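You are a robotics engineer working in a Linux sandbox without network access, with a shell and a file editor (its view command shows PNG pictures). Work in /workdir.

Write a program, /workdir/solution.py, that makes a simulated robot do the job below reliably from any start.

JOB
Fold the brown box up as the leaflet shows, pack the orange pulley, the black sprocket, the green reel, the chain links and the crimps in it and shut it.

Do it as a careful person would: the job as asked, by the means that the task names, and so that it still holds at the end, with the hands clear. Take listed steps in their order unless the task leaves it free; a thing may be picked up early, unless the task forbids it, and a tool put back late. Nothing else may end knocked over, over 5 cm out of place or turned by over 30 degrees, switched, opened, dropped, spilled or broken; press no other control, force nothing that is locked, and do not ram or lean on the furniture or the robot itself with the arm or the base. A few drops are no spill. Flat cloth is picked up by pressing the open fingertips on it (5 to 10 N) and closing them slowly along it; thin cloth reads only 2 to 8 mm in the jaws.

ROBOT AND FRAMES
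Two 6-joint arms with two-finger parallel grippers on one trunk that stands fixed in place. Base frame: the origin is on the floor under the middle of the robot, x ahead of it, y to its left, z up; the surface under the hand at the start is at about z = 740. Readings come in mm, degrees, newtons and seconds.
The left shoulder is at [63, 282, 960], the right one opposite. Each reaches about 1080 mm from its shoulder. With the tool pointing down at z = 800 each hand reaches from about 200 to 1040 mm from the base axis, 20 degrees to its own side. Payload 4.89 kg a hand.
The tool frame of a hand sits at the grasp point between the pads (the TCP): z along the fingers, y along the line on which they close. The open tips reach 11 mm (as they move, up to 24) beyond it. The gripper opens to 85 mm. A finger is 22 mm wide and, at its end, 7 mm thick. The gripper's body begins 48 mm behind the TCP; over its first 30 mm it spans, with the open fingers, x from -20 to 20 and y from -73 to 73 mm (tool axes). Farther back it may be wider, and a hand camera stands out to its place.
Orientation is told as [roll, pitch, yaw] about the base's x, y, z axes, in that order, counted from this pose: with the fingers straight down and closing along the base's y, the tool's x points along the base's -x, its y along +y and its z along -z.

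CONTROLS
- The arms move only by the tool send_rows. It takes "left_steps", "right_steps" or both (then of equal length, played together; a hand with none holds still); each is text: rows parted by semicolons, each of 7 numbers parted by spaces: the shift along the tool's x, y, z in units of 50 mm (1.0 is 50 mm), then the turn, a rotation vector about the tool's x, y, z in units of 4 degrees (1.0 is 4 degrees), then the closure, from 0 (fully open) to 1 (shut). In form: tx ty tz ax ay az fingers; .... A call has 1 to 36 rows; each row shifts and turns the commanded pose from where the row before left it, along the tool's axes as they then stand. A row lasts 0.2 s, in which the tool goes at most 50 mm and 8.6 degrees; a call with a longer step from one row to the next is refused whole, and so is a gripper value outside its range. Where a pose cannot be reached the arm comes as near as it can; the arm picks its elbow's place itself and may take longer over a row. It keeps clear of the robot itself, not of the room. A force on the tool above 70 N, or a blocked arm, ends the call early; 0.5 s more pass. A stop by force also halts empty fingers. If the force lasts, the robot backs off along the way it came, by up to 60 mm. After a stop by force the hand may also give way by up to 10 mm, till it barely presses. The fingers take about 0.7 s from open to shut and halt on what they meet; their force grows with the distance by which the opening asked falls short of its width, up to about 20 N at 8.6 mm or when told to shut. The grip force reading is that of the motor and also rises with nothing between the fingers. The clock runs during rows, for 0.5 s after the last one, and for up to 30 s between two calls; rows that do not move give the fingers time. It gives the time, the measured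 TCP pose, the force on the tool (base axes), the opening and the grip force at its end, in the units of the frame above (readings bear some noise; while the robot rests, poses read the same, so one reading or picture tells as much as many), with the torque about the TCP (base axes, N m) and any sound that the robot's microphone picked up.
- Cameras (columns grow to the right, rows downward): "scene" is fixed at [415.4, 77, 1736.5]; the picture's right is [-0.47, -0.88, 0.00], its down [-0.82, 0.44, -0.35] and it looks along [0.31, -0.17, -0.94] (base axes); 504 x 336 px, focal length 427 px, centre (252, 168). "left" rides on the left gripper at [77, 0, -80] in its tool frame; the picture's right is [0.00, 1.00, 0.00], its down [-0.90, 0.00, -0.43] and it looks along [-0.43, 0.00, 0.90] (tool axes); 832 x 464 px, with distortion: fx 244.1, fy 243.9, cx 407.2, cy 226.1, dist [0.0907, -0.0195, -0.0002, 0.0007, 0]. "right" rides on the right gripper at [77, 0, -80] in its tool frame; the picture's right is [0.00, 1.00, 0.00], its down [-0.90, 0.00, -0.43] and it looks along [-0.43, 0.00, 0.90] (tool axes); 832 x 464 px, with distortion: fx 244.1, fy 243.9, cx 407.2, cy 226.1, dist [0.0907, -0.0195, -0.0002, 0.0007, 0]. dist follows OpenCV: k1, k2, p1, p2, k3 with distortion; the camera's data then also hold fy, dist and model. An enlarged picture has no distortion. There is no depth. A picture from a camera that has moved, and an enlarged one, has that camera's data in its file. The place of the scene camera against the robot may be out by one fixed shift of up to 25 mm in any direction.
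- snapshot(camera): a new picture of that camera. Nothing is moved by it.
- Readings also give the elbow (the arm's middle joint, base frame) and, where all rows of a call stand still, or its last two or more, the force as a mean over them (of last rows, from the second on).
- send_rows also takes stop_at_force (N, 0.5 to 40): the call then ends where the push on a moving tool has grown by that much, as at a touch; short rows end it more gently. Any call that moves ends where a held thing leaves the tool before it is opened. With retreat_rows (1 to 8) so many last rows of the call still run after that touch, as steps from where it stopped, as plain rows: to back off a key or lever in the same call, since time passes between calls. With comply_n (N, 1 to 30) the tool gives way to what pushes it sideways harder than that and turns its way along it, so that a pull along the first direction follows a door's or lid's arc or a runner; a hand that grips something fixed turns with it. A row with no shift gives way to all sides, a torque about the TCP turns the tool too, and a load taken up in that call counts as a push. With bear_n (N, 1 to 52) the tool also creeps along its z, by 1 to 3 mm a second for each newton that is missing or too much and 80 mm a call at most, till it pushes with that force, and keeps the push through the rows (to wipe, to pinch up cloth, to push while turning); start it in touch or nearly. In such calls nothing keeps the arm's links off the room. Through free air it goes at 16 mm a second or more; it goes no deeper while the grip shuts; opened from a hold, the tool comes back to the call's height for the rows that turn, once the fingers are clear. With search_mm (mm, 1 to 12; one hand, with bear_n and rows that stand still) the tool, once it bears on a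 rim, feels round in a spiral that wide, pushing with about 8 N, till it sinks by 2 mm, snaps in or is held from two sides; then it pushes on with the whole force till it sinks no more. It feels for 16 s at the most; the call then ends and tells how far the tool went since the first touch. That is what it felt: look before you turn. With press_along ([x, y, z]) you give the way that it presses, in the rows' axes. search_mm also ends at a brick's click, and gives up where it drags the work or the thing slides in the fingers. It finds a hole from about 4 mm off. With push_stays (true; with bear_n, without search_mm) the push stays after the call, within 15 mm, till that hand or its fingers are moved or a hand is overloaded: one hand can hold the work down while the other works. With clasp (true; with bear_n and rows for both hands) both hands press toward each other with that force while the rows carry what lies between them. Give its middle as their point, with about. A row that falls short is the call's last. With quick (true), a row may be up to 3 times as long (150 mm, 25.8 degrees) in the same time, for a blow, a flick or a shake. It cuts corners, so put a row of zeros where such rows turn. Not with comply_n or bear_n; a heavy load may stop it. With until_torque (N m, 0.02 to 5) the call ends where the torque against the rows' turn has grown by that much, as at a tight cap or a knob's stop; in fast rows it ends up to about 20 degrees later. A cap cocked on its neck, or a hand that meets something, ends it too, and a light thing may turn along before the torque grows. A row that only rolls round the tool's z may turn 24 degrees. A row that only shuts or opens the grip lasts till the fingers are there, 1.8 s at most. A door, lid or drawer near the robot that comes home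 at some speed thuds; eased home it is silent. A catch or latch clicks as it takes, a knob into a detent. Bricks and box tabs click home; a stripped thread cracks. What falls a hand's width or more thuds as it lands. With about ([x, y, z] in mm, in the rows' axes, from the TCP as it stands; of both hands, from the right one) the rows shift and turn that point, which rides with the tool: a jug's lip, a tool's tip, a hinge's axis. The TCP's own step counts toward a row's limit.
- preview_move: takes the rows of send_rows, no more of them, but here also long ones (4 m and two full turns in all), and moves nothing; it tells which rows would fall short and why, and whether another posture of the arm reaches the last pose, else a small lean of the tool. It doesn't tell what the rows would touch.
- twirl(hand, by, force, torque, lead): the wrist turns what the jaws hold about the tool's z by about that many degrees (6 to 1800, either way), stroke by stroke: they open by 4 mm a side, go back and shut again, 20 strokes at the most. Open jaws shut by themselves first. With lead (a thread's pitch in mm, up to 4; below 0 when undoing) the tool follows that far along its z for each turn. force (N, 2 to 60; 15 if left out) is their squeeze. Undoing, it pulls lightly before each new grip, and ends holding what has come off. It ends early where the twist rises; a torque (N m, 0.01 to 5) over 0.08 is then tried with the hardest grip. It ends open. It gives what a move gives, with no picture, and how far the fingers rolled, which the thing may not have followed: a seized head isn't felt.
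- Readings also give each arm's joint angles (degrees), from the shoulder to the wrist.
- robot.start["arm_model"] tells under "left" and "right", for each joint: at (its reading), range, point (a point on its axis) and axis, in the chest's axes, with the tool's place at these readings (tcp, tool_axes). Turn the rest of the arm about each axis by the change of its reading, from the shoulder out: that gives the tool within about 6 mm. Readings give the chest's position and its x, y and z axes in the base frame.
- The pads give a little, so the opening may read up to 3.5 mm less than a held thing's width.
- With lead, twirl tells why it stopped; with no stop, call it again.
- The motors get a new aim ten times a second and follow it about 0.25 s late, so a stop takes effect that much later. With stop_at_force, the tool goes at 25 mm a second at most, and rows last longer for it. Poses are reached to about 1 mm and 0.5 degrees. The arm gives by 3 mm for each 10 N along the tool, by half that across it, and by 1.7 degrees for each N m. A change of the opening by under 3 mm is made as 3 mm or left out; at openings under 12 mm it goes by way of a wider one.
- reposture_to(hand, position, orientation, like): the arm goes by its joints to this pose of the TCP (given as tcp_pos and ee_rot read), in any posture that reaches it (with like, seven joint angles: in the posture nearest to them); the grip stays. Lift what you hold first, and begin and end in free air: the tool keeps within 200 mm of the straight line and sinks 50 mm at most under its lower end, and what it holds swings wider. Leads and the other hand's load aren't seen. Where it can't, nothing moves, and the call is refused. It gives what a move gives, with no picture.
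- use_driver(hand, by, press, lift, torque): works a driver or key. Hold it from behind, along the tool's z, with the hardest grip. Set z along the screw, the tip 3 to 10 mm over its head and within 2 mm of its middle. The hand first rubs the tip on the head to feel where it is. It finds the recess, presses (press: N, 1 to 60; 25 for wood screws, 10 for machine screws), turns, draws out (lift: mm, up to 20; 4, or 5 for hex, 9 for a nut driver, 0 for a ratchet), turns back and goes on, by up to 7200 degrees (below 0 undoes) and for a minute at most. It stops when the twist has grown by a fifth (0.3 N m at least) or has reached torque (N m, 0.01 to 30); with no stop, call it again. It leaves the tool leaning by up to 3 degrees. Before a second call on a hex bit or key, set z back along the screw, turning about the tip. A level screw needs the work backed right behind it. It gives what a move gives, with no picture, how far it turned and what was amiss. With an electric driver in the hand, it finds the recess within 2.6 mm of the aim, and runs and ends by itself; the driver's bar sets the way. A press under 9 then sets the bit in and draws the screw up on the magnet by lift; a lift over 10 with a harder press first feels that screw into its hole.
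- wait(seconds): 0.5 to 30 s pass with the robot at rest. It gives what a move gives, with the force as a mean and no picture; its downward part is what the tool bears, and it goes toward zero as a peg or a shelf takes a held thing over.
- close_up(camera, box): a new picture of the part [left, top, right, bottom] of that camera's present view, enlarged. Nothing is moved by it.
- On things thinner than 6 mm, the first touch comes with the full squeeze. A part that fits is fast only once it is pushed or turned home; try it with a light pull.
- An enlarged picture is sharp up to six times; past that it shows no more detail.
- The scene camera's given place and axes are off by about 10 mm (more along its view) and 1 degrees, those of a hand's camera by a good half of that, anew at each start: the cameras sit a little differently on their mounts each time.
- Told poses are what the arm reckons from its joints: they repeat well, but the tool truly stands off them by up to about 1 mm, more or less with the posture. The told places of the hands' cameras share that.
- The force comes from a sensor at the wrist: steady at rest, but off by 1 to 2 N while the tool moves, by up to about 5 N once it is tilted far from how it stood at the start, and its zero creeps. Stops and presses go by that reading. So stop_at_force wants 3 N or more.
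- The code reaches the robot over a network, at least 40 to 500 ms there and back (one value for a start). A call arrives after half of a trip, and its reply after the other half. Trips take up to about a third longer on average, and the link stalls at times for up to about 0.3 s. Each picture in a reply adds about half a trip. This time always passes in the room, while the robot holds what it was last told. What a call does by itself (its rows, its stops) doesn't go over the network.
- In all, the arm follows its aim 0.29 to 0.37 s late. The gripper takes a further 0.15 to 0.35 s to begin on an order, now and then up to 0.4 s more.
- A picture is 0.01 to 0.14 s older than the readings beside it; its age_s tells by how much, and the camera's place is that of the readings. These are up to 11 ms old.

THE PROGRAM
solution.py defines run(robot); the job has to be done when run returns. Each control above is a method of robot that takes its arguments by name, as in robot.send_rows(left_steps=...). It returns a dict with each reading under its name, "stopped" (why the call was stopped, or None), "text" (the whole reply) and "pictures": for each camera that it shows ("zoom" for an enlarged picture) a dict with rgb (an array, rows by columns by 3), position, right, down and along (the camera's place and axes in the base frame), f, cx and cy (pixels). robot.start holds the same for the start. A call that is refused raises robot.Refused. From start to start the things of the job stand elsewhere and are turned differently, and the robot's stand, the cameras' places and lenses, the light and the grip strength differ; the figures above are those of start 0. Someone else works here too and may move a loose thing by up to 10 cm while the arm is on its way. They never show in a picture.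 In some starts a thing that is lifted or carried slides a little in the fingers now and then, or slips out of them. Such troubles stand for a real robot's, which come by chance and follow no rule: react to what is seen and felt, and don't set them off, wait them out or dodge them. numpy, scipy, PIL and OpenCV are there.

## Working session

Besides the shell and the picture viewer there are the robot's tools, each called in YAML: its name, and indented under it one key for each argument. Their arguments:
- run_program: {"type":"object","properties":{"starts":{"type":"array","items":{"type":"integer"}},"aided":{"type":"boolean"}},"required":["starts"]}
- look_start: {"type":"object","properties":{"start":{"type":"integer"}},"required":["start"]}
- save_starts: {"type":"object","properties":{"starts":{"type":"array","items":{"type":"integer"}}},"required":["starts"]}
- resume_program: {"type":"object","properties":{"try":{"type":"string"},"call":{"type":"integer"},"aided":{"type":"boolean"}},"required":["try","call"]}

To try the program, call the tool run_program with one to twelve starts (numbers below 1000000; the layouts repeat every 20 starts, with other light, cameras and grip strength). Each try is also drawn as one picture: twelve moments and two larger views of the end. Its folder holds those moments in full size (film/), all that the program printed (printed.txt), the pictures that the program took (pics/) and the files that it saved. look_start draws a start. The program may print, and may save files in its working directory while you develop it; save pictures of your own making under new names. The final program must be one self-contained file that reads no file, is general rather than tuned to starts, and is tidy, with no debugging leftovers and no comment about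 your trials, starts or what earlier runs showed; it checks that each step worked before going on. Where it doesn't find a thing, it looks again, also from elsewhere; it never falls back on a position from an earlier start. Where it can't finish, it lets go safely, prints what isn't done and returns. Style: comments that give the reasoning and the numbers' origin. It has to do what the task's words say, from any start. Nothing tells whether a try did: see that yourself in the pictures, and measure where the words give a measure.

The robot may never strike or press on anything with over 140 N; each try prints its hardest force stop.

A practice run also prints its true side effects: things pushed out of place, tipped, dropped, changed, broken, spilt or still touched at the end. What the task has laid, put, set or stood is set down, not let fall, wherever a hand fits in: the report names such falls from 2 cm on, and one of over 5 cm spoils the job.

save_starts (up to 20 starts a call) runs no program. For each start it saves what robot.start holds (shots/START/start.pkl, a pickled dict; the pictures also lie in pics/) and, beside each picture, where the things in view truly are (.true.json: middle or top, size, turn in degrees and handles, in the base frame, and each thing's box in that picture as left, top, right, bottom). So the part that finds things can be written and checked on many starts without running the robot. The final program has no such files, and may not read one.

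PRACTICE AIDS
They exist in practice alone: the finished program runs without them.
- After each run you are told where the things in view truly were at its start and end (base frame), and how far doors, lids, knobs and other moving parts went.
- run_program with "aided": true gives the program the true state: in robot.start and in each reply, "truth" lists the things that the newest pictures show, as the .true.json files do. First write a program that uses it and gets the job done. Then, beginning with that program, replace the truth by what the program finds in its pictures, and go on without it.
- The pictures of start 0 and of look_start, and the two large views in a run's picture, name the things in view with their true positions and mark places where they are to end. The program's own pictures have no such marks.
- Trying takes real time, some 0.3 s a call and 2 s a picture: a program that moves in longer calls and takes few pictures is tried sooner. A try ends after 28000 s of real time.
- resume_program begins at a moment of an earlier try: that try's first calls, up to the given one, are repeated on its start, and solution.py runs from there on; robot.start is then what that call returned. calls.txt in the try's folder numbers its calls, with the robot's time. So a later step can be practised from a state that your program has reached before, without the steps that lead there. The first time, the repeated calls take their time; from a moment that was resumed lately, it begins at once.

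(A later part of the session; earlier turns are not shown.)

run_program:
  starts: [40,42,43,44,46,47,51,52,53,55]
  aided: true

```text
start 40: the program ran to its end; ended at 913 s after 371 calls; force stops 0; side effects: none; picture: runs/069_start40/film.png
truly, at the start (base frame, mm): brown box middle [753.0, -186.0, 741.0], turned 174.0 degrees; orange pulley middle [665.0, 170.0, 758.0], turned -90.0 degrees; brown box inside top [752.0, -187.0, 743.0], turned 174.0 degrees; black sprocket middle [705.0, 90.0, 758.0], turned -90.0 degrees; green reel middle [750.0, 170.0, 759.0], turned -90.0 degrees; chain links middle [795.0, 90.0, 759.0], turned -90.0 degrees; crimps middle [840.0, 170.0, 759.0], turned -90.0 degrees; brown box right side middle [640.0, -173.0, 741.0], turned to 0.0 degrees (shut 90.0, open 0.0); brown box right front ear middle [652.0, -67.0, 741.0], turned to -0.0 degrees (shut 90.0, open 0.0); brown box right back ear middle [629.0, -278.0, 741.0], turned to 0.0 degrees (shut 90.0, open 0.0); brown box front wall middle [764.0, -80.0, 741.0], turned to -0.0 degrees (shut 90.0, open 0.0); brown box wall top middle [767.0, -53.0, 741.0], turned to -0.0 degrees (shut 90.0, open 0.0); brown box back wall middle [741.0, -291.0, 741.0], turned to -0.0 degrees (shut 90.0, open 0.0); brown box inner wall middle [770.0, -26.0, 741.0], turned to 0.0 degrees (shut 90.0, open 0.0); brown box right lid wing middle [628.0, -383.0, 741.0], turned to 0.0 degrees (shut 90.0, open 0.0); goods board middle [750.0, 130.0, 745.0], turned -90.0 degrees
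truly, at the end (base frame, mm): brown box lid middle [636.0, -104.0, 786.0], turned to 92.0 degrees (shut 90.0, open 0.0); brown box wall top middle [637.0, -21.0, 790.0], turned to 80.7 degrees (shut 90.0, open 0.0); brown box right lid wing middle [551.0, -101.0, 768.0], turned to 87.8 degrees (shut 90.0, open 0.0); brown box right side middle [547.0, -98.0, 766.0], turned to 89.5 degrees (shut 90.0, open 0.0); brown box inner wall middle [637.0, -24.0, 767.0], turned to 98.4 degrees (shut 90.0, open 0.0); brown box lid flap middle [637.0, -28.0, 763.0], turned to 88.4 degrees (shut 90.0, open 0.0); brown box front wall middle [637.0, -17.0, 766.0], turned to 89.5 degrees (shut 90.0, open 0.0); brown box right back ear middle [573.0, -176.0, 766.0], turned to 92.5 degrees (shut 90.0, open 0.0); brown box back wall middle [636.0, -181.0, 766.0], turned to 90.5 degrees (shut 90.0, open 0.0); brown box left side middle [725.0, -100.0, 766.0], turned to 89.6 degrees (shut 90.0, open 0.0); goods board middle [750.0, 130.0, 745.0], turned -90.0 degrees; box leaflet middle [966.0, -164.0, 885.0], turned -90.0 degrees
truly, parts that move: brown box right side turns from 90 (shut) to 0 (open) degrees: 0 at the start, -0.4 to 138.7 on the way, 89.5 at the end; brown box right front ear turns from 90 (shut) to 0 (open) degrees: -0 at the start, -8.6 to 164.6 on the way, 89.6 at the end; brown box right back ear turns from 90 (shut) to 0 (open) degrees: 0 at the start, -8.6 to 172 on the way, 92.5 at the end; brown box front wall turns from 90 (shut) to 0 (open) degrees: -0 at the start, -0 to 90.6 on the way, 89.5 at the end; brown box wall top turns from 90 (shut) to 0 (open) degrees: -0 at the start, -0 to 98.2 on the way, 80.7 at the end; brown box back wall turns from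 90 (shut) to 0 (open) degrees: -0 at the start, -0.1 to 90.5 on the way, 90.5 at the end; brown box inner wall turns from 90 (shut) to 0 (open) degrees: 0 at the start, 0 to 108.6 on the way, 98.4 at the end; brown box right lid wing turns from 90 (shut) to 0 (open) degrees: 0 at the start, -2.2 to 112.3 on the way, 87.8 at the end
8.7   0.3] err [-0.5 -0.3  0.6] 
  326 l (152, 0) [634.2 -98.5   0.2] err [-0.7 -0.2  0.4] 
    326 in pull(49,-24,3) e0.4 spro(-50,-23,3) e0.6 reel(-0,-37,3) e1.0 link(28,33,3) e0.8 y1
    328 out crim(207,269,10) e1.0 y-1
    331 out crim(206,267,10) e0.6 y0
  339 l (123, 0) [635.5 -98.7   0.2] err [ 0.5 -0.3  0.4] nbe 86/93
  346 l (150, 0) [634.1 -99.1   0.3] err [-0.8 -0.7  0.5] 
    346 in pull(49,-24,3) e1.3 spro(-50,-22,3) e0.7 reel(-0,-37,3) e1.0 link(28,32,3) e0.8 y1 crim(-27,31,3) e1.0 y-0
  348 l (153, 0) [634.5 -98.5   0.1] err [-0.4 -0.2  0.4] 
    348 in pull(49,-24,3) e0.3 spro(-50,-23,3) e0.5 reel(-0,-37,3) e0.7 link(28,33,3) e0.4 y-1 crim(-27,31,3) e1.4 y-0
== shut_lid call 348 t 829
  350 l (163, 0) [634.6 -97.8   0.1] err [-0.3  0.4  0.2] 
  368 l (286, 0) [635.8 -99.1  -0.4] err [-0.2  0.1  0.4] lid 88/92 nw 88/88 flap 88/88 nbe 83/92
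The box is folded, packed and shut.
  371 end [635.8 -99.1  -0.4] err [-0.4  0.1  0.1] nbe 83/92 bw 91/90
calls 371 t 912.5 cpu 27

start 42: the program ran to its end; ended at 971 s after 364 calls; force stops 0; side effects: none; picture: runs/069_start42/film.png
truly, at the start (base frame, mm): brown box middle [828.0, -193.0, 741.0], turned -176.0 degrees; orange pulley middle [765.0, 170.0, 758.0], turned -90.0 degrees; brown box inside top [828.0, -194.0, 743.0], turned -176.0 degrees; black sprocket middle [805.0, 90.0, 758.0], turned -90.0 degrees; green reel middle [850.0, 170.0, 759.0], turned -90.0 degrees; chain links middle [895.0, 90.0, 759.0], turned -90.0 degrees; crimps middle [940.0, 170.0, 759.0], turned -90.0 degrees; brown box right side middle [715.0, -201.0, 741.0], turned to 0.0 degrees (shut 90.0, open 0.0); brown box right front ear middle [707.0, -94.0, 741.0], turned to -0.0 degrees (shut 90.0, open 0.0); brown box right back ear middle [723.0, -306.0, 741.0], turned to 0.0 degrees (shut 90.0, open 0.0); brown box front wall middle [820.0, -87.0, 741.0], turned to -0.0 degrees (shut 90.0, open 0.0); brown box wall top middle [817.0, -60.0, 741.0], turned to -0.0 degrees (shut 90.0, open 0.0); brown box back wall middle [836.0, -298.0, 741.0], turned to -0.0 degrees (shut 90.0, open 0.0); brown box inner wall middle [815.0, -33.0, 741.0], turned to 0.0 degrees (shut 90.0, open 0.0); brown box right lid wing middle [742.0, -409.0, 741.0], turned to 0.0 degrees (shut 90.0, open 0.0); brown box left side middle [941.0, -184.0, 741.0], turned to 0.0 degrees (shut 90.0, open 0.0)
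truly, at the end (base frame, mm): brown box middle [735.0, -99.0, 741.0], turned -177.0 degrees; orange pulley middle [784.0, -122.0, 751.0], turned -103.0 degrees; brown box inside top [735.0, -101.0, 743.0], turned -177.0 degrees; black sprocket middle [687.0, -120.0, 751.0], turned -87.0 degrees; green reel middle [850.0, 170.0, 759.0], turned -90.0 degrees; chain links middle [895.0, 90.0, 759.0], turned -90.0 degrees; crimps middle [940.0, 170.0, 759.0], turned -90.0 degrees; brown box wall top middle [732.0, -21.0, 790.0], turned to 80.8 degrees (shut 90.0, open 0.0); brown box lid flap middle [744.0, -306.0, 902.0], turned to 84.0 degrees (shut 90.0, open 0.0); brown box inner wall middle [732.0, -24.0, 767.0], turned to 98.2 degrees (shut 90.0, open 0.0); brown box left side middle [824.0, -95.0, 766.0], turned to 89.1 degrees (shut 90.0, open 0.0); brown box front wall middle [731.0, -17.0, 766.0], turned to 89.5 degrees (shut 90.0, open 0.0); brown box right lid wing middle [650.0, -261.0, 844.0], turned to 65.5 degrees (shut 90.0, open 0.0); brown box left back ear middle [801.0, -173.0, 766.0], turned to 93.2 degrees (shut 90.0, open 0.0); brown box left lid wing middle [828.0, -252.0, 845.0], turned to 85.9 degrees (shut 90.0, open 0.0); brown box right side middle [646.0, -103.0, 766.0], turned to 88.9 degrees (shut 90.0, open 0.0)
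truly, parts that move: brown box right side turns from 90 (shut) to 0 (open) degrees: 0 at the start, -0.1 to 138.8 on the way, 88.9 at the end; brown box right front ear turns from 90 (shut) to 0 (open) degrees: -0 at the start, -8.9 to 164 on the way, 89.6 at the end; brown box right back ear turns from 90 (shut) to 0 (open) degrees: 0 at the start, -8.9 to 172 on the way, 93.9 at the end; brown box front wall turns from 90 (shut) to 0 (open) degrees: -0 at the start, -0 to 89.9 on the way, 89.5 at the end; brown box wall top turns from 90 (shut) to 0 (open) degrees: -0 at the start, -0 to 97.8 on the way, 80.8 at the end; brown box back wall turns from 90 (shut) to 0 (open) degrees: -0 at the start, -0.1 to 42.9 on the way, 42.9 at the end; brown box inner wall turns from 90 (shut) to 0 (open) degrees: 0 at the start, 0 to 109.1 on the way, 98.2 at the end; brown box right lid wing turns from 90 (shut) to 0 (open) degrees: 0 at the start, 0 to 111.9 on the way, 65.5 at the end
) e3.6 y2 crim(219,261,10) e2.6 y-1
    342 out
  344 l (150, 0) [735.  -99.2   2.8] err [ 0.1 -0.3  0.2] 
    344 in pull(49,-25,3) e1.0 spro(-48,-18,3) e0.9
  346 l (132, 0) [736.7 -98.8   2.3] err [ 1.7  0.  -0.4] 
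    346 in pull(47,-24,3) e0.9 spro(-49,-19,3) e1.3
  348 l (119, 0) [734.8 -99.5   2.6] err [-0.2 -0.7 -0. ] 
    348 in pull(48,-24,3) e0.6 spro TIPPED(-47,-14,3) e4.7 y-1
    350 out
    352 out reel(127,264,10) e0.1 link(174,181,10) e5.1 y2 crim(219,260,10) e2.0 y-1
    355 out
  357 l (150, 0) [734.9 -99.4   2.8] err [-0.1 -0.6  0.1] 
    357 in pull(48,-25,3) e0.3 spro(-48,-18,3) e0.6
  359 l (139, 0) [736.4 -98.7   2.4] err [ 1.4  0.2 -0.3] 
    359 in pull(47,-24,3) e1.0 spro(-49,-19,3) e0.9
  361 l (120, 0) [734.8 -99.4   2.6] err [-0.1 -0.5 -0. ] 
    361 in pull(48,-24,3) e0.7 spro TIPPED(-47,-14,3) e4.8 y-1
Stopped: the green reel does not get into the box. Not done: pack, shut lid.
  364 end [734.8 -99.4   2.6] err [-0.1 -0.5 -0. ] 
calls 364 t 970.3 cpu 27

start 43: the program ran to its end; ended at 885 s after 368 calls; force stops 0; side effects: none; picture: runs/069_start43/film.png
truly, at the start (base frame, mm): brown box middle [745.0, -199.0, 741.0], turned -180.0 degrees; orange pulley middle [665.0, 170.0, 758.0], turned -90.0 degrees; brown box inside top [745.0, -200.0, 743.0], turned -180.0 degrees; black sprocket middle [705.0, 90.0, 758.0], turned -90.0 degrees; green reel middle [750.0, 170.0, 759.0], turned -90.0 degrees; chain links middle [795.0, 90.0, 759.0], turned -90.0 degrees; crimps middle [840.0, 170.0, 759.0], turned -90.0 degrees; brown box right side middle [632.0, -199.0, 741.0], turned to 0.0 degrees (shut 90.0, open 0.0); brown box right back ear middle [632.0, -304.0, 741.0], turned to 0.0 degrees (shut 90.0, open 0.0); brown box right front ear middle [631.0, -92.0, 741.0], turned to -0.0 degrees (shut 90.0, open 0.0); duster middle [824.0, 429.0, 760.0], its own corners [[754.0, 343.0, 741.0], [852.0, 386.0,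 741.0], [919.0, 548.0, 758.0], [801.0, 362.0, 798.0]], 27% lying open; brown box right lid wing middle [643.0, -408.0, 741.0], turned to 0.0 degrees (shut 90.0, open 0.0); brown box back wall middle [745.0, -305.0, 741.0], turned to -0.0 degrees (shut 90.0, open 0.0); goods board middle [750.0, 130.0, 745.0], turned -90.0 degrees; brown box front wall middle [745.0, -93.0, 741.0], turned to -0.0 degrees (shut 90.0, open 0.0); brown box wall top middle [744.0, -66.0, 741.0], turned to -0.0 degrees (shut 90.0, open 0.0)
truly, at the end (base frame, mm): brown box lid middle [634.0, -104.0, 786.0], turned to 91.9 degrees (shut 90.0, open 0.0); brown box wall top middle [631.0, -21.0, 790.0], turned to 80.6 degrees (shut 90.0, open 0.0); brown box right lid wing middle [549.0, -106.0, 768.0], turned to 87.8 degrees (shut 90.0, open 0.0); brown box right side middle [545.0, -103.0, 766.0], turned to 89.6 degrees (shut 90.0, open 0.0); brown box inner wall middle [631.0, -25.0, 767.0], turned to 98.4 degrees (shut 90.0, open 0.0); brown box lid flap middle [631.0, -29.0, 763.0], turned to 88.5 degrees (shut 90.0, open 0.0); brown box front wall middle [631.0, -18.0, 766.0], turned to 89.5 degrees (shut 90.0, open 0.0); brown box right back ear middle [575.0, -178.0, 766.0], turned to 94.9 degrees (shut 90.0, open 0.0); brown box back wall middle [638.0, -181.0, 766.0], turned to 90.6 degrees (shut 90.0, open 0.0); brown box left side middle [723.0, -96.0, 766.0], turned to 89.6 degrees (shut 90.0, open 0.0); goods board middle [750.0, 130.0, 745.0], turned -90.0 degrees; box leaflet middle [972.0, -122.0, 885.0], turned -88.0 degrees
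truly, parts that move: brown box right side turns from 90 (shut) to 0 (open) degrees: 0 at the start, -0.3 to 138.6 on the way, 89.6 at the end; brown box right back ear turns from 90 (shut) to 0 (open) degrees: 0 at the start, -8.5 to 172 on the way, 94.9 at the end; brown box right front ear turns from 90 (shut) to 0 (open) degrees: -0 at the start, -8.5 to 164.7 on the way, 89.6 at the end; brown box right lid wing turns from 90 (shut) to 0 (open) degrees: 0 at the start, 0 to 112.1 on the way, 87.8 at the end; brown box back wall turns from 90 (shut) to 0 (open) degrees: -0 at the start, -0.1 to 90.6 on the way, 90.6 at the end; brown box front wall turns from 90 (shut) to 0 (open) degrees: -0 at the start, -0 to 90.6 on the way, 89.5 at the end; brown box wall top turns from 90 (shut) to 0 (open) degrees: -0 at the start, -0.2 to 80.7 on the way, 80.6 at the end; brown box lid turns from 90 (shut) to 0 (open) degrees: 0 at the start, -2.9 to 91.9 on the way, 91.9 at the end
 -1.4 -0.1] 
  323 l (147, 0) [ 633.6 -100.5    2.9] err [-0.2 -1.2  0.1] 
    323 in pull(50,-25,3) e1.1 spro(-50,-23,3) e1.5 reel(-1,-37,3) e0.9 link(29,30,3) e1.3 y-1
    325 out crim(222,260,10) e2.2 y-0
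    328 out crim(220,259,10) e1.1 y0
  336 l (104, 0) [ 634.5 -100.3    3. ] err [ 0.7 -1.   0.2] nbe 84/95
  343 l (142, 0) [ 633.5 -100.3    2.9] err [-0.2 -1.   0.1] 
    343 in pull(50,-25,3) e1.0 spro(-50,-23,3) e1.3 reel(-0,-37,3) e1.0 link(29,30,3) e1.3 y-1 crim(-28,31,3) e1.0 y-1
  345 l (145, 0) [ 633.9 -100.4    2.9] err [ 0.1 -1.   0. ] 
    345 in pull(50,-25,3) e1.2 spro(-50,-23,3) e1.4 reel(-1,-37,3) e1.2 link(29,30,3) e1.3 y-2 crim(-28,31,3) e1.3 y-1
== shut_lid call 345 t 802
  347 l (163, 0) [633.7 -99.7   2.7] err [-0.4 -0.5 -0.2] 
  365 l (256, 0) [ 635.  -100.9    2.4] err [ 1.1 -1.2  0.4] lid 88/92 nw 88/88 flap 88/88 nbe 83/95
The box is folded, packed and shut.
  368 end [ 635.  -100.9    2.4] err [ 0.8 -1.3  0.1] nbe 83/95 bw 92/91
calls 368 t 884.5 cpu 28

start 44: the program ran to its end; ended at 851 s after 360 calls; force stops 0; side effects: none; picture: runs/069_start44/film.png
truly, at the start (base frame, mm): brown box middle [738.0, -177.0, 741.0], turned 171.0 degrees; orange pulley middle [665.0, 170.0, 758.0], turned -90.0 degrees; brown box inside top [738.0, -179.0, 743.0], turned 171.0 degrees; black sprocket middle [705.0, 90.0, 758.0], turned -90.0 degrees; green reel middle [750.0, 170.0, 759.0], turned -90.0 degrees; chain links middle [795.0, 90.0, 759.0], turned -90.0 degrees; crimps middle [840.0, 170.0, 759.0], turned -90.0 degrees; brown box back wall middle [721.0, -281.0, 741.0], turned to -0.0 degrees (shut 90.0, open 0.0); brown box right back ear middle [610.0, -262.0, 741.0], turned to 0.0 degrees (shut 90.0, open 0.0); brown box left back ear middle [832.0, -299.0, 741.0], turned to 0.0 degrees (shut 90.0, open 0.0); brown box lid middle [705.0, -380.0, 741.0], turned to 0.0 degrees (shut 90.0, open 0.0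); brown box right side middle [626.0, -159.0, 741.0], turned to 0.0 degrees (shut 90.0, open 0.0); brown box left side middle [850.0, -195.0, 741.0], turned to 0.0 degrees (shut 90.0, open 0.0); box leaflet middle [966.0, -173.0, 885.0], turned -92.0 degrees; brown box right lid wing middle [603.0, -367.0, 741.0], turned to 0.0 degrees (shut 90.0, open 0.0); brown box left lid wing middle [806.0, -400.0, 741.0], turned to 0.0 degrees (shut 90.0, open 0.0)
truly, at the end (base frame, mm): brown box middle [634.0, -99.0, 741.0], turned -180.0 degrees; orange pulley middle [682.0, -124.0, 751.0], turned -90.0 degrees; brown box inside top [634.0, -101.0, 743.0], turned -180.0 degrees; black sprocket middle [584.0, -123.0, 751.0], turned -76.0 degrees; green reel middle [750.0, 170.0, 759.0], turned -90.0 degrees; chain links middle [795.0, 90.0, 759.0], turned -90.0 degrees; crimps middle [840.0, 170.0, 759.0], turned -90.0 degrees; brown box wall top middle [634.0, -21.0, 790.0], turned to 80.9 degrees (shut 90.0, open 0.0); brown box lid flap middle [635.0, -307.0, 901.0], turned to 84.1 degrees (shut 90.0, open 0.0); brown box inner wall middle [634.0, -25.0, 767.0], turned to 98.1 degrees (shut 90.0, open 0.0); brown box left side middle [724.0, -99.0, 766.0], turned to 89.2 degrees (shut 90.0, open 0.0); brown box front wall middle [634.0, -18.0, 766.0], turned to 89.5 degrees (shut 90.0, open 0.0); brown box right lid wing middle [542.0, -258.0, 844.0], turned to 64.0 degrees (shut 90.0, open 0.0); brown box left back ear middle [697.0, -175.0, 766.0], turned to 95.2 degrees (shut 90.0, open 0.0); brown box left lid wing middle [720.0, -256.0, 845.0], turned to 86.6 degrees (shut 90.0, open 0.0); brown box right side middle [545.0, -100.0, 766.0], turned to 89.3 degrees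 (shut 90.0, open 0.0)
truly, parts that move: brown box back wall turns from 90 (shut) to 0 (open) degrees: -0 at the start, -0.1 to 42.7 on the way, 42.7 at the end; brown box right back ear turns from 90 (shut) to 0 (open) degrees: 0 at the start, -9.2 to 172 on the way, 92.9 at the end; brown box left back ear turns from 90 (shut) to 0 (open) degrees: 0 at the start, -9.4 to 172 on the way, 95.2 at the end; brown box lid turns from 90 (shut) to 0 (open) degrees: 0 at the start, -1.5 to 17 on the way, 4.8 at the end; brown box right side turns from 90 (shut) to 0 (open) degrees: 0 at the start, -0.4 to 139 on the way, 89.3 at the end; brown box left side turns from 90 (shut) to 0 (open) degrees: 0 at the start, 0 to 139 on the way, 89.2 at the end; brown box right lid wing turns from 90 (shut) to 0 (open) degrees: 0 at the start, -3.3 to 109.7 on the way, 64 at the end; brown box left lid wing turns from 90 (shut) to 0 (open) degrees: 0 at the start, 0 to 146.3 on the way, 86.6 at the end
5 out reel(116,270,10) e0.3 link(164,189,10) e2.1 y1 crim(208,270,10) e1.6 y-2
    338 out
  340 l (146, 0) [634.  -99.7   0.3] err [-0.1 -0.3  0. ] 
    340 in pull(49,-25,3) e0.7 spro(-50,-23,3) e0.4
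  342 l (131, 0) [ 634.3 -100.     0.1] err [ 0.2 -0.6 -0.3] nbe 85/93
    342 in pull(48,-25,3) e0.6 spro(-51,-23,3) e0.9
  344 l (116, 0) [633.9 -99.7   0.1] err [-0.2 -0.3 -0.1] 
    344 in pull(48,-24,3) e0.5
    346 out
    348 out reel(116,270,10) e0.3 link(164,189,10) e2.1 y1 crim(208,270,10) e1.6 y-2
    351 out
  353 l (146, 0) [633.9 -99.6   0.3] err [-0.2 -0.2  0. ] 
    353 in pull(49,-25,3) e0.7 spro(-50,-23,3) e0.5
  355 l (115, 0) [635.2 -99.6  -0. ] err [ 1.1 -0.2 -0.5] nbe 86/93
    355 in pull(47,-24,3) e0.5 spro(-52,-23,3) e0.6
  357 l (115, 0) [633.8 -99.4   0.1] err [-0.3 -0.  -0.1] 
    357 in pull(48,-24,3) e0.6
Stopped: the green reel does not get into the box. Not done: pack, shut lid.
  360 end [633.8 -99.4   0.1] err [-0.3 -0.  -0.1] 
calls 360 t 850.5 cpu 25

start 46: the program ran to its end; ended at 896 s after 357 calls; force stops 0; side effects: none; picture: runs/069_start46/film.png
truly, at the start (base frame, mm): brown box middle [738.0, -181.0, 741.0], turned 173.0 degrees; orange pulley middle [665.0, 170.0, 758.0], turned -90.0 degrees; brown box inside top [738.0, -182.0, 743.0], turned 173.0 degrees; black sprocket middle [705.0, 90.0, 758.0], turned -90.0 degrees; green reel middle [750.0, 170.0, 759.0], turned -90.0 degrees; chain links middle [795.0, 90.0, 759.0], turned -90.0 degrees; crimps middle [840.0, 170.0, 759.0], turned -90.0 degrees; brown box right back ear middle [614.0, -272.0, 741.0], turned to 0.0 degrees (shut 90.0, open 0.0); brown box right side middle [626.0, -167.0, 741.0], turned to 0.0 degrees (shut 90.0, open 0.0); brown box back wall middle [726.0, -286.0, 741.0], turned to -0.0 degrees (shut 90.0, open 0.0); brown box right lid wing middle [611.0, -376.0, 741.0], turned to 0.0 degrees (shut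 90.0, open 0.0); brown box lid middle [714.0, -385.0, 741.0], turned to 0.0 degrees (shut 90.0, open 0.0); brown box right front ear middle [639.0, -61.0, 741.0], turned to -0.0 degrees (shut 90.0, open 0.0); brown box left back ear middle [838.0, -298.0, 741.0], turned to 0.0 degrees (shut 90.0, open 0.0); brown box front wall middle [751.0, -76.0, 741.0], turned to -0.0 degrees (shut 90.0, open 0.0); brown box left side middle [851.0, -194.0, 741.0], turned to 0.0 degrees (shut 90.0, open 0.0)
truly, at the end (base frame, mm): brown box lid middle [634.0, -105.0, 786.0], turned to 92.0 degrees (shut 90.0, open 0.0); brown box wall top middle [636.0, -22.0, 790.0], turned to 81.1 degrees (shut 90.0, open 0.0); brown box right lid wing middle [549.0, -100.0, 768.0], turned to 87.8 degrees (shut 90.0, open 0.0); brown box right side middle [545.0, -98.0, 766.0], turned to 89.6 degrees (shut 90.0, open 0.0); brown box inner wall middle [636.0, -26.0, 767.0], turned to 97.9 degrees (shut 90.0, open 0.0); brown box lid flap middle [636.0, -29.0, 763.0], turned to 88.3 degrees (shut 90.0, open 0.0); brown box front wall middle [636.0, -19.0, 766.0], turned to 89.5 degrees (shut 90.0, open 0.0); brown box back wall middle [632.0, -182.0, 766.0], turned to 90.5 degrees (shut 90.0, open 0.0); brown box left side middle [723.0, -103.0, 766.0], turned to 89.6 degrees (shut 90.0, open 0.0); goods board middle [750.0, 130.0, 745.0], turned -90.0 degrees; box leaflet middle [965.0, -124.0, 885.0], turned -89.0 degrees
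truly, parts that move: brown box right back ear turns from 90 (shut) to 0 (open) degrees: 0 at the start, -9.3 to 172 on the way, 92.8 at the end; brown box right side turns from 90 (shut) to 0 (open) degrees: 0 at the start, -0.3 to 139 on the way, 89.6 at the end; brown box back wall turns from 90 (shut) to 0 (open) degrees: -0 at the start, -0.1 to 90.5 on the way, 90.5 at the end; brown box right lid wing turns from 90 (shut) to 0 (open) degrees: 0 at the start, -3.6 to 110 on the way, 87.8 at the end; brown box lid turns from 90 (shut) to 0 (open) degrees: 0 at the start, -3 to 92 on the way, 92 at the end; brown box right front ear turns from 90 (shut) to 0 (open) degrees: -0 at the start, -9.3 to 168 on the way, 89.6 at the end; brown box left back ear turns from 90 (shut) to 0 (open) degrees: 0 at the start, -9.4 to 172 on the way, 92.9 at the end; brown box front wall turns from 90 (shut) to 0 (open) degrees: -0 at the start, -0 to 90.6 on the way, 89.5 at the end
-99.2  -1.2] err [-0.7  0.6  0.1] 
  312 l (236, 0) [634.3 -99.6  -1.1] err [1.3 0.2 0.2] 
    312 in pull(48,-24,3) e1.3 spro(-49,-22,3) e1.0 reel(-1,-37,3) e1.6 link(26,33,3) e1.1 y-3
    314 out crim(202,275,10) e2.2 y2
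    317 out crim(200,274,10) e0.3 y0
  325 l (119, 0) [ 633.7 -100.1   -0.9] err [ 0.5 -0.3  0.3] nbe 84/93
  332 l (237, 0) [634.  -99.4  -1.1] err [1.  0.5 0.2] 
    332 in pull(49,-24,3) e1.6 spro(-50,-23,3) e0.9 reel(-1,-37,3) e1.6 link(27,33,3) e1.8 y-3 crim(-29,30,3) e2.4 y-1
  334 l (239, 0) [634.2 -99.6  -1.1] err [1.1 0.3 0.2] 
    334 in pull(49,-24,3) e1.5 spro(-49,-22,3) e1.2 reel(-1,-37,3) e1.5 link(27,33,3) e1.7 y-3 crim(-29,30,3) e2.4 y-0
== shut_lid call 334 t 812
  336 l (162, 0) [633.2 -98.2  -1.5] err [ 0.2  1.6 -0. ] 
  354 l (282, 0) [ 634.7 -100.    -1.5] err [ 0.7  0.3 -0.1] lid 88/92 nw 88/88 flap 88/88 nbe 83/93
The box is folded, packed and shut.
  357 end [ 634.7 -100.    -1.5] err [0.7 0.4 0. ] nbe 83/93 bw 91/90
calls 357 t 896.1 cpu 24

start 47: the program ran to its end; ended at 792 s after 358 calls; force stops 0; side effects: none; picture: runs/069_start47/film.png
truly, at the start (base frame, mm): brown box middle [642.0, -109.0, 741.0], turned -178.0 degrees; orange pulley middle [565.0, 220.0, 758.0], turned -90.0 degrees; brown box inside top [642.0, -111.0, 743.0], turned -178.0 degrees; black sprocket middle [605.0, 140.0, 758.0], turned -90.0 degrees; green reel middle [650.0, 220.0, 759.0], turned -90.0 degrees; chain links middle [695.0, 140.0, 759.0], turned -90.0 degrees; crimps middle [740.0, 220.0, 759.0], turned -90.0 degrees; duster middle [724.0, 479.0, 760.0], its own corners [[654.0, 393.0, 741.0], [752.0, 436.0, 741.0], [819.0, 598.0, 758.0], [701.0, 412.0, 798.0]], 27% lying open; goods board middle [650.0, 180.0, 745.0], turned -90.0 degrees; brown box right back ear middle [533.0, -219.0, 741.0], turned to 0.0 degrees (shut 90.0, open 0.0); brown box back wall middle [646.0, -215.0, 741.0], turned to -0.0 degrees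 (shut 90.0, open 0.0); brown box right lid wing middle [547.0, -322.0, 741.0], turned to 0.0 degrees (shut 90.0, open 0.0); brown box right side middle [529.0, -114.0, 741.0], turned to 0.0 degrees (shut 90.0, open 0.0); brown box lid middle [650.0, -315.0, 741.0], turned to 0.0 degrees (shut 90.0, open 0.0); brown box left back ear middle [759.0, -210.0, 741.0], turned to 0.0 degrees (shut 90.0, open 0.0); box leaflet middle [869.0, -88.0, 885.0], turned -90.0 degrees
truly, at the end (base frame, mm): brown box middle [535.0, -49.0, 741.0], turned -179.0 degrees; orange pulley middle [584.0, -74.0, 751.0], turned -90.0 degrees; brown box inside top [535.0, -50.0, 743.0], turned -179.0 degrees; black sprocket middle [487.0, -73.0, 751.0], turned -74.0 degrees; green reel middle [650.0, 220.0, 759.0], turned -90.0 degrees; chain links middle [695.0, 140.0, 759.0], turned -90.0 degrees; crimps middle [740.0, 220.0, 759.0], turned -90.0 degrees; brown box wall top middle [534.0, 30.0, 790.0], turned to 80.4 degrees (shut 90.0, open 0.0); brown box lid flap middle [537.0, -260.0, 898.0], turned to 84.3 degrees (shut 90.0, open 0.0); brown box inner wall middle [534.0, 26.0, 767.0], turned to 98.6 degrees (shut 90.0, open 0.0); brown box left side middle [624.0, -47.0, 766.0], turned to 88.7 degrees (shut 90.0, open 0.0); brown box front wall middle [534.0, 33.0, 766.0], turned to 89.5 degrees (shut 90.0, open 0.0); brown box right lid wing middle [444.0, -211.0, 842.0], turned to 65.1 degrees (shut 90.0, open 0.0); brown box left back ear middle [598.0, -125.0, 766.0], turned to 92.4 degrees (shut 90.0, open 0.0); brown box right side middle [445.0, -50.0, 766.0], turned to 88.7 degrees (shut 90.0, open 0.0); brown box left lid wing middle [622.0, -207.0, 844.0], turned to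 88.0 degrees (shut 90.0, open 0.0)
truly, parts that move: brown box right back ear turns from 90 (shut) to 0 (open) degrees: 0 at the start, -10.8 to 172 on the way, 92.4 at the end; brown box back wall turns from 90 (shut) to 0 (open) degrees: -0 at the start, -0.1 to 42 on the way, 42 at the end; brown box right lid wing turns from 90 (shut) to 0 (open) degrees: 0 at the start, 0 to 111.4 on the way, 65.1 at the end; brown box right side turns from 90 (shut) to 0 (open) degrees: 0 at the start, -0.2 to 139.7 on the way, 88.7 at the end; brown box lid turns from 90 (shut) to 0 (open) degrees: 0 at the start, -1.2 to 16 on the way, 3.7 at the end; brown box left back ear turns from 90 (shut) to 0 (open) degrees: 0 at the start, -11.8 to 172 on the way, 92.4 at the end; brown box inner wall turns from 90 (shut) to 0 (open) degrees: 0 at the start, 0 to 123.5 on the way, 98.6 at the end; brown box left lid wing turns from 90 (shut) to 0 (open) degrees: 0 at the start, 0 to 148.5 on the way, 88 at the end
im(210,266,10) e0.4 y0
    331 out
    333 out reel(119,267,10) e1.1 link(166,186,10) e2.9 y2 crim(211,266,10) e1.2 y-1
    336 out
  338 l (149, 0) [533.8 -49.3   0.9] err [-1.3 -0.7 -0. ] 
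    338 in pull(50,-26,3) e0.3 spro(-48,-23,3) e0.7
  340 l (153, 0) [533.7 -49.1   0.7] err [-1.3 -0.4 -0.2] 
    340 in pull(49,-25,3) e1.0 spro(-48,-24,3) e1.6
  342 l (121, 0) [534.  -49.7   0.8] err [-1.1 -1.1 -0.1] 
    342 in pull(49,-25,3) e0.8
    344 out
    346 out reel(119,268,10) e1.0 link(166,187,10) e2.8 y2 crim(211,267,10) e1.4 y-1
    349 out
  351 l (150, 0) [533.8 -49.3   0.9] err [-1.3 -0.7 -0. ] 
    351 in pull(50,-26,3) e0.2 spro(-48,-23,3) e0.5
  353 l (152, 0) [533.7 -49.3   0.7] err [-1.2 -0.7 -0.2] 
    353 in spro(-48,-24,3) e1.7
  355 l (121, 0) [534.1 -49.5   0.8] err [-1.  -0.8 -0.1] 
    355 in pull(49,-25,3) e1.0
Stopped: the green reel does not get into the box. Not done: pack, shut lid.
  358 end [534.1 -49.5   0.8] err [-1.  -0.8 -0.1] 
calls 358 t 792.3 cpu 26

start 51: the program ran to its end; ended at 920 s after 358 calls; force stops 0; side effects: none; picture: runs/069_start51/film.png
truly, at the start (base frame, mm): brown box middle [716.0, -173.0, 741.0], turned 179.0 degrees; orange pulley middle [665.0, 170.0, 758.0], turned -90.0 degrees; brown box inside top [716.0, -175.0, 743.0], turned 179.0 degrees; black sprocket middle [705.0, 90.0, 758.0], turned -90.0 degrees; green reel middle [750.0, 170.0, 759.0], turned -90.0 degrees; chain links middle [795.0, 90.0, 759.0], turned -90.0 degrees; crimps middle [840.0, 170.0, 759.0], turned -90.0 degrees; brown box right side middle [603.0, -171.0, 741.0], turned to 0.0 degrees (shut 90.0, open 0.0); brown box right back ear middle [601.0, -276.0, 741.0], turned to 0.0 degrees (shut 90.0, open 0.0); brown box right front ear middle [605.0, -64.0, 741.0], turned to -0.0 degrees (shut 90.0, open 0.0); brown box back wall middle [714.0, -279.0, 741.0], turned to -0.0 degrees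 (shut 90.0, open 0.0); brown box right lid wing middle [609.0, -381.0, 741.0], turned to 0.0 degrees (shut 90.0, open 0.0); brown box front wall middle [718.0, -68.0, 741.0], turned to -0.0 degrees (shut 90.0, open 0.0); brown box wall top middle [719.0, -40.0, 741.0], turned to -0.0 degrees (shut 90.0, open 0.0); brown box inner wall middle [719.0, -13.0, 741.0], turned to 0.0 degrees (shut 90.0, open 0.0); brown box lid middle [712.0, -380.0, 741.0], turned to 0.0 degrees (shut 90.0, open 0.0)
truly, at the end (base frame, mm): brown box middle [633.0, -101.0, 741.0], turned -178.0 degrees; orange pulley middle [683.0, -124.0, 751.0], turned -88.0 degrees; brown box inside top [633.0, -102.0, 743.0], turned -178.0 degrees; black sprocket middle [585.0, -125.0, 751.0], turned -88.0 degrees; green reel middle [632.0, -137.0, 752.0], turned -103.0 degrees; chain links middle [795.0, 90.0, 759.0], turned -90.0 degrees; crimps middle [840.0, 170.0, 759.0], turned -90.0 degrees; brown box wall top middle [630.0, -22.0, 790.0], turned to 80.8 degrees (shut 90.0, open 0.0); brown box lid flap middle [640.0, -308.0, 901.0], turned to 84.3 degrees (shut 90.0, open 0.0); brown box inner wall middle [630.0, -26.0, 767.0], turned to 98.3 degrees (shut 90.0, open 0.0); brown box front wall middle [630.0, -19.0, 766.0], turned to 89.5 degrees (shut 90.0, open 0.0); brown box left side middle [722.0, -98.0, 766.0], turned to 89.2 degrees (shut 90.0, open 0.0); brown box right lid wing middle [546.0, -262.0, 844.0], turned to 66.5 degrees (shut 90.0, open 0.0); brown box right front ear middle [570.0, -24.0, 766.0], turned to 89.6 degrees (shut 90.0, open 0.0); brown box left back ear middle [698.0, -173.0, 766.0], turned to 97.5 degrees (shut 90.0, open 0.0); brown box left lid wing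 middle [723.0, -255.0, 845.0], turned to 87.5 degrees (shut 90.0, open 0.0)
truly, parts that move: brown box right side turns from 90 (shut) to 0 (open) degrees: 0 at the start, -0.2 to 139 on the way, 89.1 at the end; brown box right back ear turns from 90 (shut) to 0 (open) degrees: 0 at the start, -9.4 to 172 on the way, 93.6 at the end; brown box right front ear turns from 90 (shut) to 0 (open) degrees: -0 at the start, -9.4 to 163.2 on the way, 89.6 at the end; brown box back wall turns from 90 (shut) to 0 (open) degrees: -0 at the start, -0.1 to 42.7 on the way, 42.7 at the end; brown box right lid wing turns from 90 (shut) to 0 (open) degrees: 0 at the start, 0 to 113.6 on the way, 66.5 at the end; brown box front wall turns from 90 (shut) to 0 (open) degrees: -0 at the start, -0 to 89.9 on the way, 89.5 at the end; brown box wall top turns from 90 (shut) to 0 (open) degrees: -0 at the start, -0 to 97.5 on the way, 80.8 at the end; brown box inner wall turns from 90 (shut) to 0 (open) degrees: 0 at the start, 0 to 109.4 on the way, 98.3 at the end
(129, 0) [ 632.  -100.5    1.9] err [-0.8  0.4  0.1] flap 131/84
    340 in pull(49,-25,3) e1.0 spro(-49,-24,3) e1.5 reel(-2,-36,3) e1.1
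  342 l (127, 0) [ 632.2 -101.3    2. ] err [-0.7 -0.4  0. ] flap 131/84
    342 in pull(50,-25,3) e0.4 spro(-48,-23,3) e0.7 reel(-2,-36,3) e0.3
    344 out
    346 out link(171,185,10) e1.9 y1 crim(218,264,10) e1.2 y-1
    349 out crim(216,263,10) e1.2 y-0
  351 l (155, 0) [ 632.9 -101.3    2. ] err [-0.  -0.4 -0. ] flap 131/84
    351 in pull(50,-25,3) e0.9 spro(-49,-23,3) e0.8 reel(-2,-36,3) e0.6
  353 l (133, 0) [ 632.  -100.5    1.9] err [-0.8  0.3  0.1] flap 131/84
    353 in pull(49,-25,3) e1.1 spro(-49,-23,3) e1.3 reel(-2,-36,3) e1.0
  355 l (125, 0) [ 632.3 -101.3    2. ] err [-0.6 -0.4 -0. ] flap 131/84
    355 in pull(50,-25,3) e0.3 spro(-48,-22,3) e0.6 reel(-2,-36,3) e0.2
Stopped: the chain links does not get into the box. Not done: pack, shut lid.
  358 end [ 632.3 -101.3    2. ] err [-0.6 -0.5  0. ] flap 131/84
calls 358 t 919.2 cpu 33

start 52: the program ran to its end; ended at 880 s after 359 calls; force stops 0; side effects: none; picture: runs/069_start52/film.png
truly, at the start (base frame, mm): brown box middle [748.0, -197.0, 741.0], turned 170.0 degrees; orange pulley middle [665.0, 170.0, 758.0], turned -90.0 degrees; brown box inside top [748.0, -199.0, 743.0], turned 170.0 degrees; black sprocket middle [705.0, 90.0, 758.0], turned -90.0 degrees; green reel middle [750.0, 170.0, 759.0], turned -90.0 degrees; chain links middle [795.0, 90.0, 759.0], turned -90.0 degrees; crimps middle [840.0, 170.0, 759.0], turned -90.0 degrees; brown box right side middle [637.0, -177.0, 741.0], turned to 0.0 degrees (shut 90.0, open 0.0); brown box right back ear middle [618.0, -280.0, 741.0], turned to 0.0 degrees (shut 90.0, open 0.0); brown box right front ear middle [657.0, -71.0, 741.0], turned to -0.0 degrees (shut 90.0, open 0.0); duster middle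 [824.0, 429.0, 760.0], its own corners [[754.0, 343.0, 741.0], [852.0, 386.0, 741.0], [919.0, 548.0, 758.0], [801.0, 362.0, 798.0]], 27% lying open; goods board middle [750.0, 130.0, 745.0], turned -90.0 degrees; brown box right lid wing middle [609.0, -384.0, 741.0], turned to 0.0 degrees (shut 90.0, open 0.0); brown box back wall middle [729.0, -301.0, 741.0], turned to -0.0 degrees (shut 90.0, open 0.0); brown box front wall middle [767.0, -93.0, 741.0], turned to -0.0 degrees (shut 90.0, open 0.0); brown box wall top middle [772.0, -66.0, 741.0], turned to -0.0 degrees (shut 90.0, open 0.0)
truly, at the end (base frame, mm): brown box lid middle [633.0, -106.0, 786.0], turned to 92.1 degrees (shut 90.0, open 0.0); brown box wall top middle [634.0, -22.0, 790.0], turned to 80.7 degrees (shut 90.0, open 0.0); brown box right lid wing middle [548.0, -103.0, 768.0], turned to 87.8 degrees (shut 90.0, open 0.0); brown box right side middle [544.0, -100.0, 766.0], turned to 89.5 degrees (shut 90.0, open 0.0); brown box inner wall middle [634.0, -26.0, 767.0], turned to 98.3 degrees (shut 90.0, open 0.0); brown box lid flap middle [634.0, -30.0, 763.0], turned to 88.2 degrees (shut 90.0, open 0.0); brown box front wall middle [634.0, -19.0, 766.0], turned to 89.5 degrees (shut 90.0, open 0.0); brown box right back ear middle [571.0, -178.0, 766.0], turned to 92.2 degrees (shut 90.0, open 0.0); brown box back wall middle [633.0, -182.0, 766.0], turned to 90.4 degrees (shut 90.0, open 0.0); brown box left side middle [723.0, -102.0, 766.0], turned to 89.5 degrees (shut 90.0, open 0.0); goods board middle [750.0, 130.0, 745.0], turned -90.0 degrees; box leaflet middle [964.0, -201.0, 885.0], turned -93.0 degrees
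truly, parts that move: brown box right side turns from 90 (shut) to 0 (open) degrees: 0 at the start, -0.2 to 139.1 on the way, 89.5 at the end; brown box right back ear turns from 90 (shut) to 0 (open) degrees: 0 at the start, -9.5 to 172 on the way, 92.2 at the end; brown box right front ear turns from 90 (shut) to 0 (open) degrees: -0 at the start, -9.6 to 163.5 on the way, 89.6 at the end; brown box right lid wing turns from 90 (shut) to 0 (open) degrees: 0 at the start, -0.8 to 112.4 on the way, 87.8 at the end; brown box back wall turns from 90 (shut) to 0 (open) degrees: -0 at the start, -0.1 to 90.4 on the way, 90.4 at the end; brown box front wall turns from 90 (shut) to 0 (open) degrees: -0 at the start, -0 to 90.6 on the way, 89.5 at the end; brown box wall top turns from 90 (shut) to 0 (open) degrees: -0 at the start, -0 to 98.2 on the way, 80.7 at the end; brown box inner wall turns from 90 (shut) to 0 (open) degrees: 0 at the start, 0 to 108.7 on the way, 98.3 at the end
24,3) e1.0 reel(-2,-37,3) e0.7 link(29,32,3) e0.4 y-1
    315 out crim(208,271,10) e0.6 y-1
    318 out crim(207,270,10) e1.1 y0
  326 l (109, 0) [ 632.5 -100.9    0. ] err [-0.1 -0.6  0.4] 
  333 l (147, 0) [ 632.  -100.6   -0.1] err [-0.9 -0.3  0.1] 
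    333 in pull(48,-24,3) e0.1 spro(-49,-24,3) e0.4 reel(-2,-37,3) e0.7 link(30,32,3) e0.6 y-2 crim(-29,31,3) e0.5 y-1
  335 l (145, 0) [ 631.8 -100.9   -0.1] err [-1.1 -0.5  0.2] 
    335 in pull(48,-24,3) e0.4 spro(-49,-24,3) e1.0 reel(-2,-37,3) e0.9 link(30,32,3) e0.4 y-2 crim(-28,31,3) e0.5 y-1
== shut_lid call 335 t 796
  337 l (119, 0) [ 632.2 -100.2   -0.1] err [-0.7 -0.  -0.1] 
   > 351 ['shut_lid:1549', 'bring_lid_down:1529'] stopped in row 3 (right hand): the held thing left the tool; the commanded pose is now the
  356 l (248, 0) [ 632.9 -101.1   -0.4] err [-0.8 -0.5 -0.1] lid 88/92 nw 88/88 flap 88/88 bw 91/90
The box is folded, packed and shut.
  359 end [ 632.9 -101.1   -0.4] err [-0.9 -0.3  0.1] 
calls 359 t 879.7 cpu 24

start 53: the program ran to its end; ended at 883 s after 356 calls; force stops 0; side effects: none; picture: runs/069_start53/film.png
truly, at the start (base frame, mm): brown box middle [661.0, -192.0, 741.0], turned -173.0 degrees; orange pulley middle [615.0, 170.0, 758.0], turned -90.0 degrees; brown box inside top [661.0, -194.0, 743.0], turned -173.0 degrees; black sprocket middle [655.0, 90.0, 758.0], turned -90.0 degrees; green reel middle [700.0, 170.0, 759.0], turned -90.0 degrees; chain links middle [745.0, 90.0, 759.0], turned -90.0 degrees; crimps middle [790.0, 170.0, 759.0], turned -90.0 degrees; brown box back wall middle [674.0, -297.0, 741.0], turned to -0.0 degrees (shut 90.0, open 0.0); brown box right back ear middle [561.0, -310.0, 741.0], turned to 0.0 degrees (shut 90.0, open 0.0); brown box right side middle [549.0, -206.0, 741.0], turned to 0.0 degrees (shut 90.0, open 0.0); brown box lid middle [685.0, -397.0, 741.0], turned to 0.0 degrees (shut 90.0, open 0.0); brown box left back ear middle [786.0, -284.0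, 741.0], turned to 0.0 degrees (shut 90.0, open 0.0); brown box left side middle [774.0, -179.0, 741.0], turned to 0.0 degrees (shut 90.0, open 0.0); goods board middle [700.0, 130.0, 745.0], turned -90.0 degrees; brown box right lid wing middle [584.0, -412.0, 741.0], turned to 0.0 degrees (shut 90.0, open 0.0); brown box front wall middle [649.0, -87.0, 741.0], turned to -0.0 degrees (shut 90.0, open 0.0)
truly, at the end (base frame, mm): brown box wall top middle [588.0, -25.0, 790.0], turned to 80.7 degrees (shut 90.0, open 0.0); brown box right lid wing middle [513.0, -115.0, 768.0], turned to 87.8 degrees (shut 90.0, open 0.0); brown box lid middle [598.0, -108.0, 786.0], turned to 92.0 degrees (shut 90.0, open 0.0); brown box right side middle [509.0, -113.0, 766.0], turned to 89.7 degrees (shut 90.0, open 0.0); brown box inner wall middle [589.0, -29.0, 767.0], turned to 98.3 degrees (shut 90.0, open 0.0); brown box lid flap middle [589.0, -33.0, 763.0], turned to 88.4 degrees (shut 90.0, open 0.0); brown box front wall middle [588.0, -22.0, 766.0], turned to 89.5 degrees (shut 90.0, open 0.0); brown box back wall middle [606.0, -184.0, 766.0], turned to 90.5 degrees (shut 90.0, open 0.0); brown box left side middle [686.0, -93.0, 766.0], turned to 89.5 degrees (shut 90.0, open 0.0); goods board middle [700.0, 130.0, 745.0], turned -90.0 degrees; box leaflet middle [921.0, -172.0, 885.0], turned -89.0 degrees
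truly, parts that move: brown box back wall turns from 90 (shut) to 0 (open) degrees: -0 at the start, -0.1 to 90.5 on the way, 90.5 at the end; brown box right back ear turns from 90 (shut) to 0 (open) degrees: 0 at the start, -9 to 172 on the way, 95.2 at the end; brown box right side turns from 90 (shut) to 0 (open) degrees: 0 at the start, -0.4 to 138.9 on the way, 89.7 at the end; brown box lid turns from 90 (shut) to 0 (open) degrees: 0 at the start, -2.6 to 92 on the way, 92 at the end; brown box left back ear turns from 90 (shut) to 0 (open) degrees: 0 at the start, -10.3 to 172 on the way, 92 at the end; brown box left side turns from 90 (shut) to 0 (open) degrees: 0 at the start, 0 to 139.5 on the way, 89.5 at the end; brown box right lid wing turns from 90 (shut) to 0 (open) degrees: 0 at the start, 0 to 111.2 on the way, 87.8 at the end; brown box front wall turns from 90 (shut) to 0 (open) degrees: -0 at the start, -0 to 90.4 on the way, 89.5 at the end
0.2 -0. ] 
  311 l (156, 0) [ 581.9 -101.3    1.1] err [-1.   0.1  0.1] 
    311 in pull(50,-25,3) e0.9 spro(-49,-23,3) e0.5 reel(-0,-37,3) e0.9 link(32,33,3) e3.0 y-0
    313 out crim(216,268,10) e2.4 y-2
    316 out crim(213,267,10) e0.7 y1
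  324 l (98, 0) [ 583.2 -102.     1. ] err [ 0.4 -0.6  0. ] nbe 84/96
  331 l (153, 0) [ 582.1 -101.1    1.1] err [-0.8  0.3  0.1] 
    331 in pull(50,-25,3) e0.8 spro(-49,-23,3) e0.5 reel(-0,-37,3) e1.3 link(31,33,3) e2.5 y-1 crim(-29,31,3) e1.5 y-1
  333 l (156, 0) [ 582.2 -101.2    1.2] err [-0.7  0.2  0.1] 
    333 in pull(50,-25,3) e0.9 spro(-49,-23,3) e0.0 reel(-0,-37,3) e1.3 link(31,33,3) e3.1 y-2 crim(-29,30,3) e1.7 y-1
== shut_lid call 333 t 799
  335 l (163, 0) [ 581.8 -100.     0.6] err [-1.1  1.1 -0.6] 
  353 l (263, 0) [ 597.5 -103.3    6.4] err [ 0.3 -0.3 -0. ] nw 88/88 lid 88/92 flap 88/88 nbe 83/95
The box is folded, packed and shut.
  356 end [ 597.5 -103.3    6.4] err [ 0.3 -0.1  0.1] nbe 83/95 bw 92/90
calls 356 t 882.5 cpu 25

start 55: the program ran to its end; ended at 796 s after 358 calls; force stops 0; side effects: none; picture: runs/069_start55/film.png
truly, at the start (base frame, mm): brown box middle [686.0, -177.0, 741.0], turned -172.0 degrees; orange pulley middle [615.0, 170.0, 758.0], turned -90.0 degrees; brown box inside top [686.0, -179.0, 743.0], turned -172.0 degrees; black sprocket middle [655.0, 90.0, 758.0], turned -90.0 degrees; green reel middle [700.0, 170.0, 759.0], turned -90.0 degrees; chain links middle [745.0, 90.0, 759.0], turned -90.0 degrees; crimps middle [790.0, 170.0, 759.0], turned -90.0 degrees; brown box back wall middle [701.0, -282.0, 741.0], turned to -0.0 degrees (shut 90.0, open 0.0); brown box lid middle [715.0, -381.0, 741.0], turned to 0.0 degrees (shut 90.0, open 0.0); brown box right back ear middle [589.0, -297.0, 741.0], turned to 0.0 degrees (shut 90.0, open 0.0); brown box right lid wing middle [613.0, -399.0, 741.0], turned to 0.0 degrees (shut 90.0, open 0.0); brown box left back ear middle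 [812.0, -265.0, 741.0], turned to 0.0 degrees (shut 90.0, open 0.0); brown box right side middle [574.0, -193.0, 741.0], turned to 0.0 degrees (shut 90.0, open 0.0); brown box left lid wing middle [817.0, -370.0, 741.0], turned to 0.0 degrees (shut 90.0, open 0.0); brown box lid flap middle [728.0, -476.0, 741.0], turned to 0.0 degrees (shut 90.0, open 0.0); brown box left side middle [798.0, -161.0, 741.0], turned to 0.0 degrees (shut 90.0, open 0.0)
truly, at the end (base frame, mm): brown box middle [584.0, -100.0, 741.0], turned -178.0 degrees; orange pulley middle [634.0, -123.0, 751.0], turned -88.0 degrees; brown box inside top [584.0, -102.0, 743.0], turned -178.0 degrees; black sprocket middle [534.0, -124.0, 751.0], turned -88.0 degrees; green reel middle [700.0, 170.0, 759.0], turned -90.0 degrees; chain links middle [745.0, 90.0, 759.0], turned -90.0 degrees; crimps middle [790.0, 170.0, 759.0], turned -90.0 degrees; brown box wall top middle [580.0, -21.0, 790.0], turned to 80.5 degrees (shut 90.0, open 0.0); brown box lid flap middle [592.0, -309.0, 901.0], turned to 83.3 degrees (shut 90.0, open 0.0); brown box inner wall middle [581.0, -25.0, 767.0], turned to 98.5 degrees (shut 90.0, open 0.0); brown box left side middle [673.0, -96.0, 766.0], turned to 88.7 degrees (shut 90.0, open 0.0); brown box front wall middle [580.0, -18.0, 766.0], turned to 89.5 degrees (shut 90.0, open 0.0); brown box right lid wing middle [498.0, -263.0, 844.0], turned to 65.6 degrees (shut 90.0, open 0.0); brown box right front ear middle [520.0, -24.0, 766.0], turned to 89.6 degrees (shut 90.0, open 0.0); brown box left back ear middle [649.0, -174.0, 766.0], turned to 92.2 degrees (shut 90.0, open 0.0); brown box left lid wing middle [676.0, -254.0, 845.0], turned to 87.3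 degrees (shut 90.0, open 0.0)
truly, parts that move: brown box back wall turns from 90 (shut) to 0 (open) degrees: -0 at the start, -0.1 to 42.5 on the way, 42.5 at the end; brown box lid turns from 90 (shut) to 0 (open) degrees: 0 at the start, -1.1 to 16.6 on the way, 4.4 at the end; brown box right back ear turns from 90 (shut) to 0 (open) degrees: 0 at the start, -10 to 172 on the way, 94.9 at the end; brown box right lid wing turns from 90 (shut) to 0 (open) degrees: 0 at the start, 0 to 112.3 on the way, 65.6 at the end; brown box left back ear turns from 90 (shut) to 0 (open) degrees: 0 at the start, -10.3 to 172 on the way, 92.2 at the end; brown box right side turns from 90 (shut) to 0 (open) degrees: 0 at the start, -0.3 to 139.3 on the way, 88.7 at the end; brown box left lid wing turns from 90 (shut) to 0 (open) degrees: 0 at the start, 0 to 147.4 on the way, 87.3 at the end; brown box lid flap turns from 90 (shut) to 0 (open) degrees: 0 at the start, 0 to 141 on the way, 83.3 at the end
im(219,262,10) e1.0 y-1
    336 out
  338 l (207, 0) [ 583.1 -100.1    2.4] err [-0.8 -0.2 -0.2] 
    338 in pull(49,-25,3) e0.8 spro(-51,-22,3) e1.0
  340 l (158, 0) [583.2 -99.9   2.2] err [-0.6 -0.  -0.3] nbe 86/95
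    340 in pull(49,-26,3) e0.9 spro(-51,-23,3) e1.8
  342 l (124, 0) [ 582.7 -100.2    2.3] err [-1.3 -0.3 -0.3] 
    342 in pull(49,-25,3) e1.7 spro(-49,-22,3) e0.2
    344 out
    346 out reel(127,265,10) e1.3 link(172,183,10) e2.6 y-0 crim(219,262,10) e1.2 y-0
    349 out
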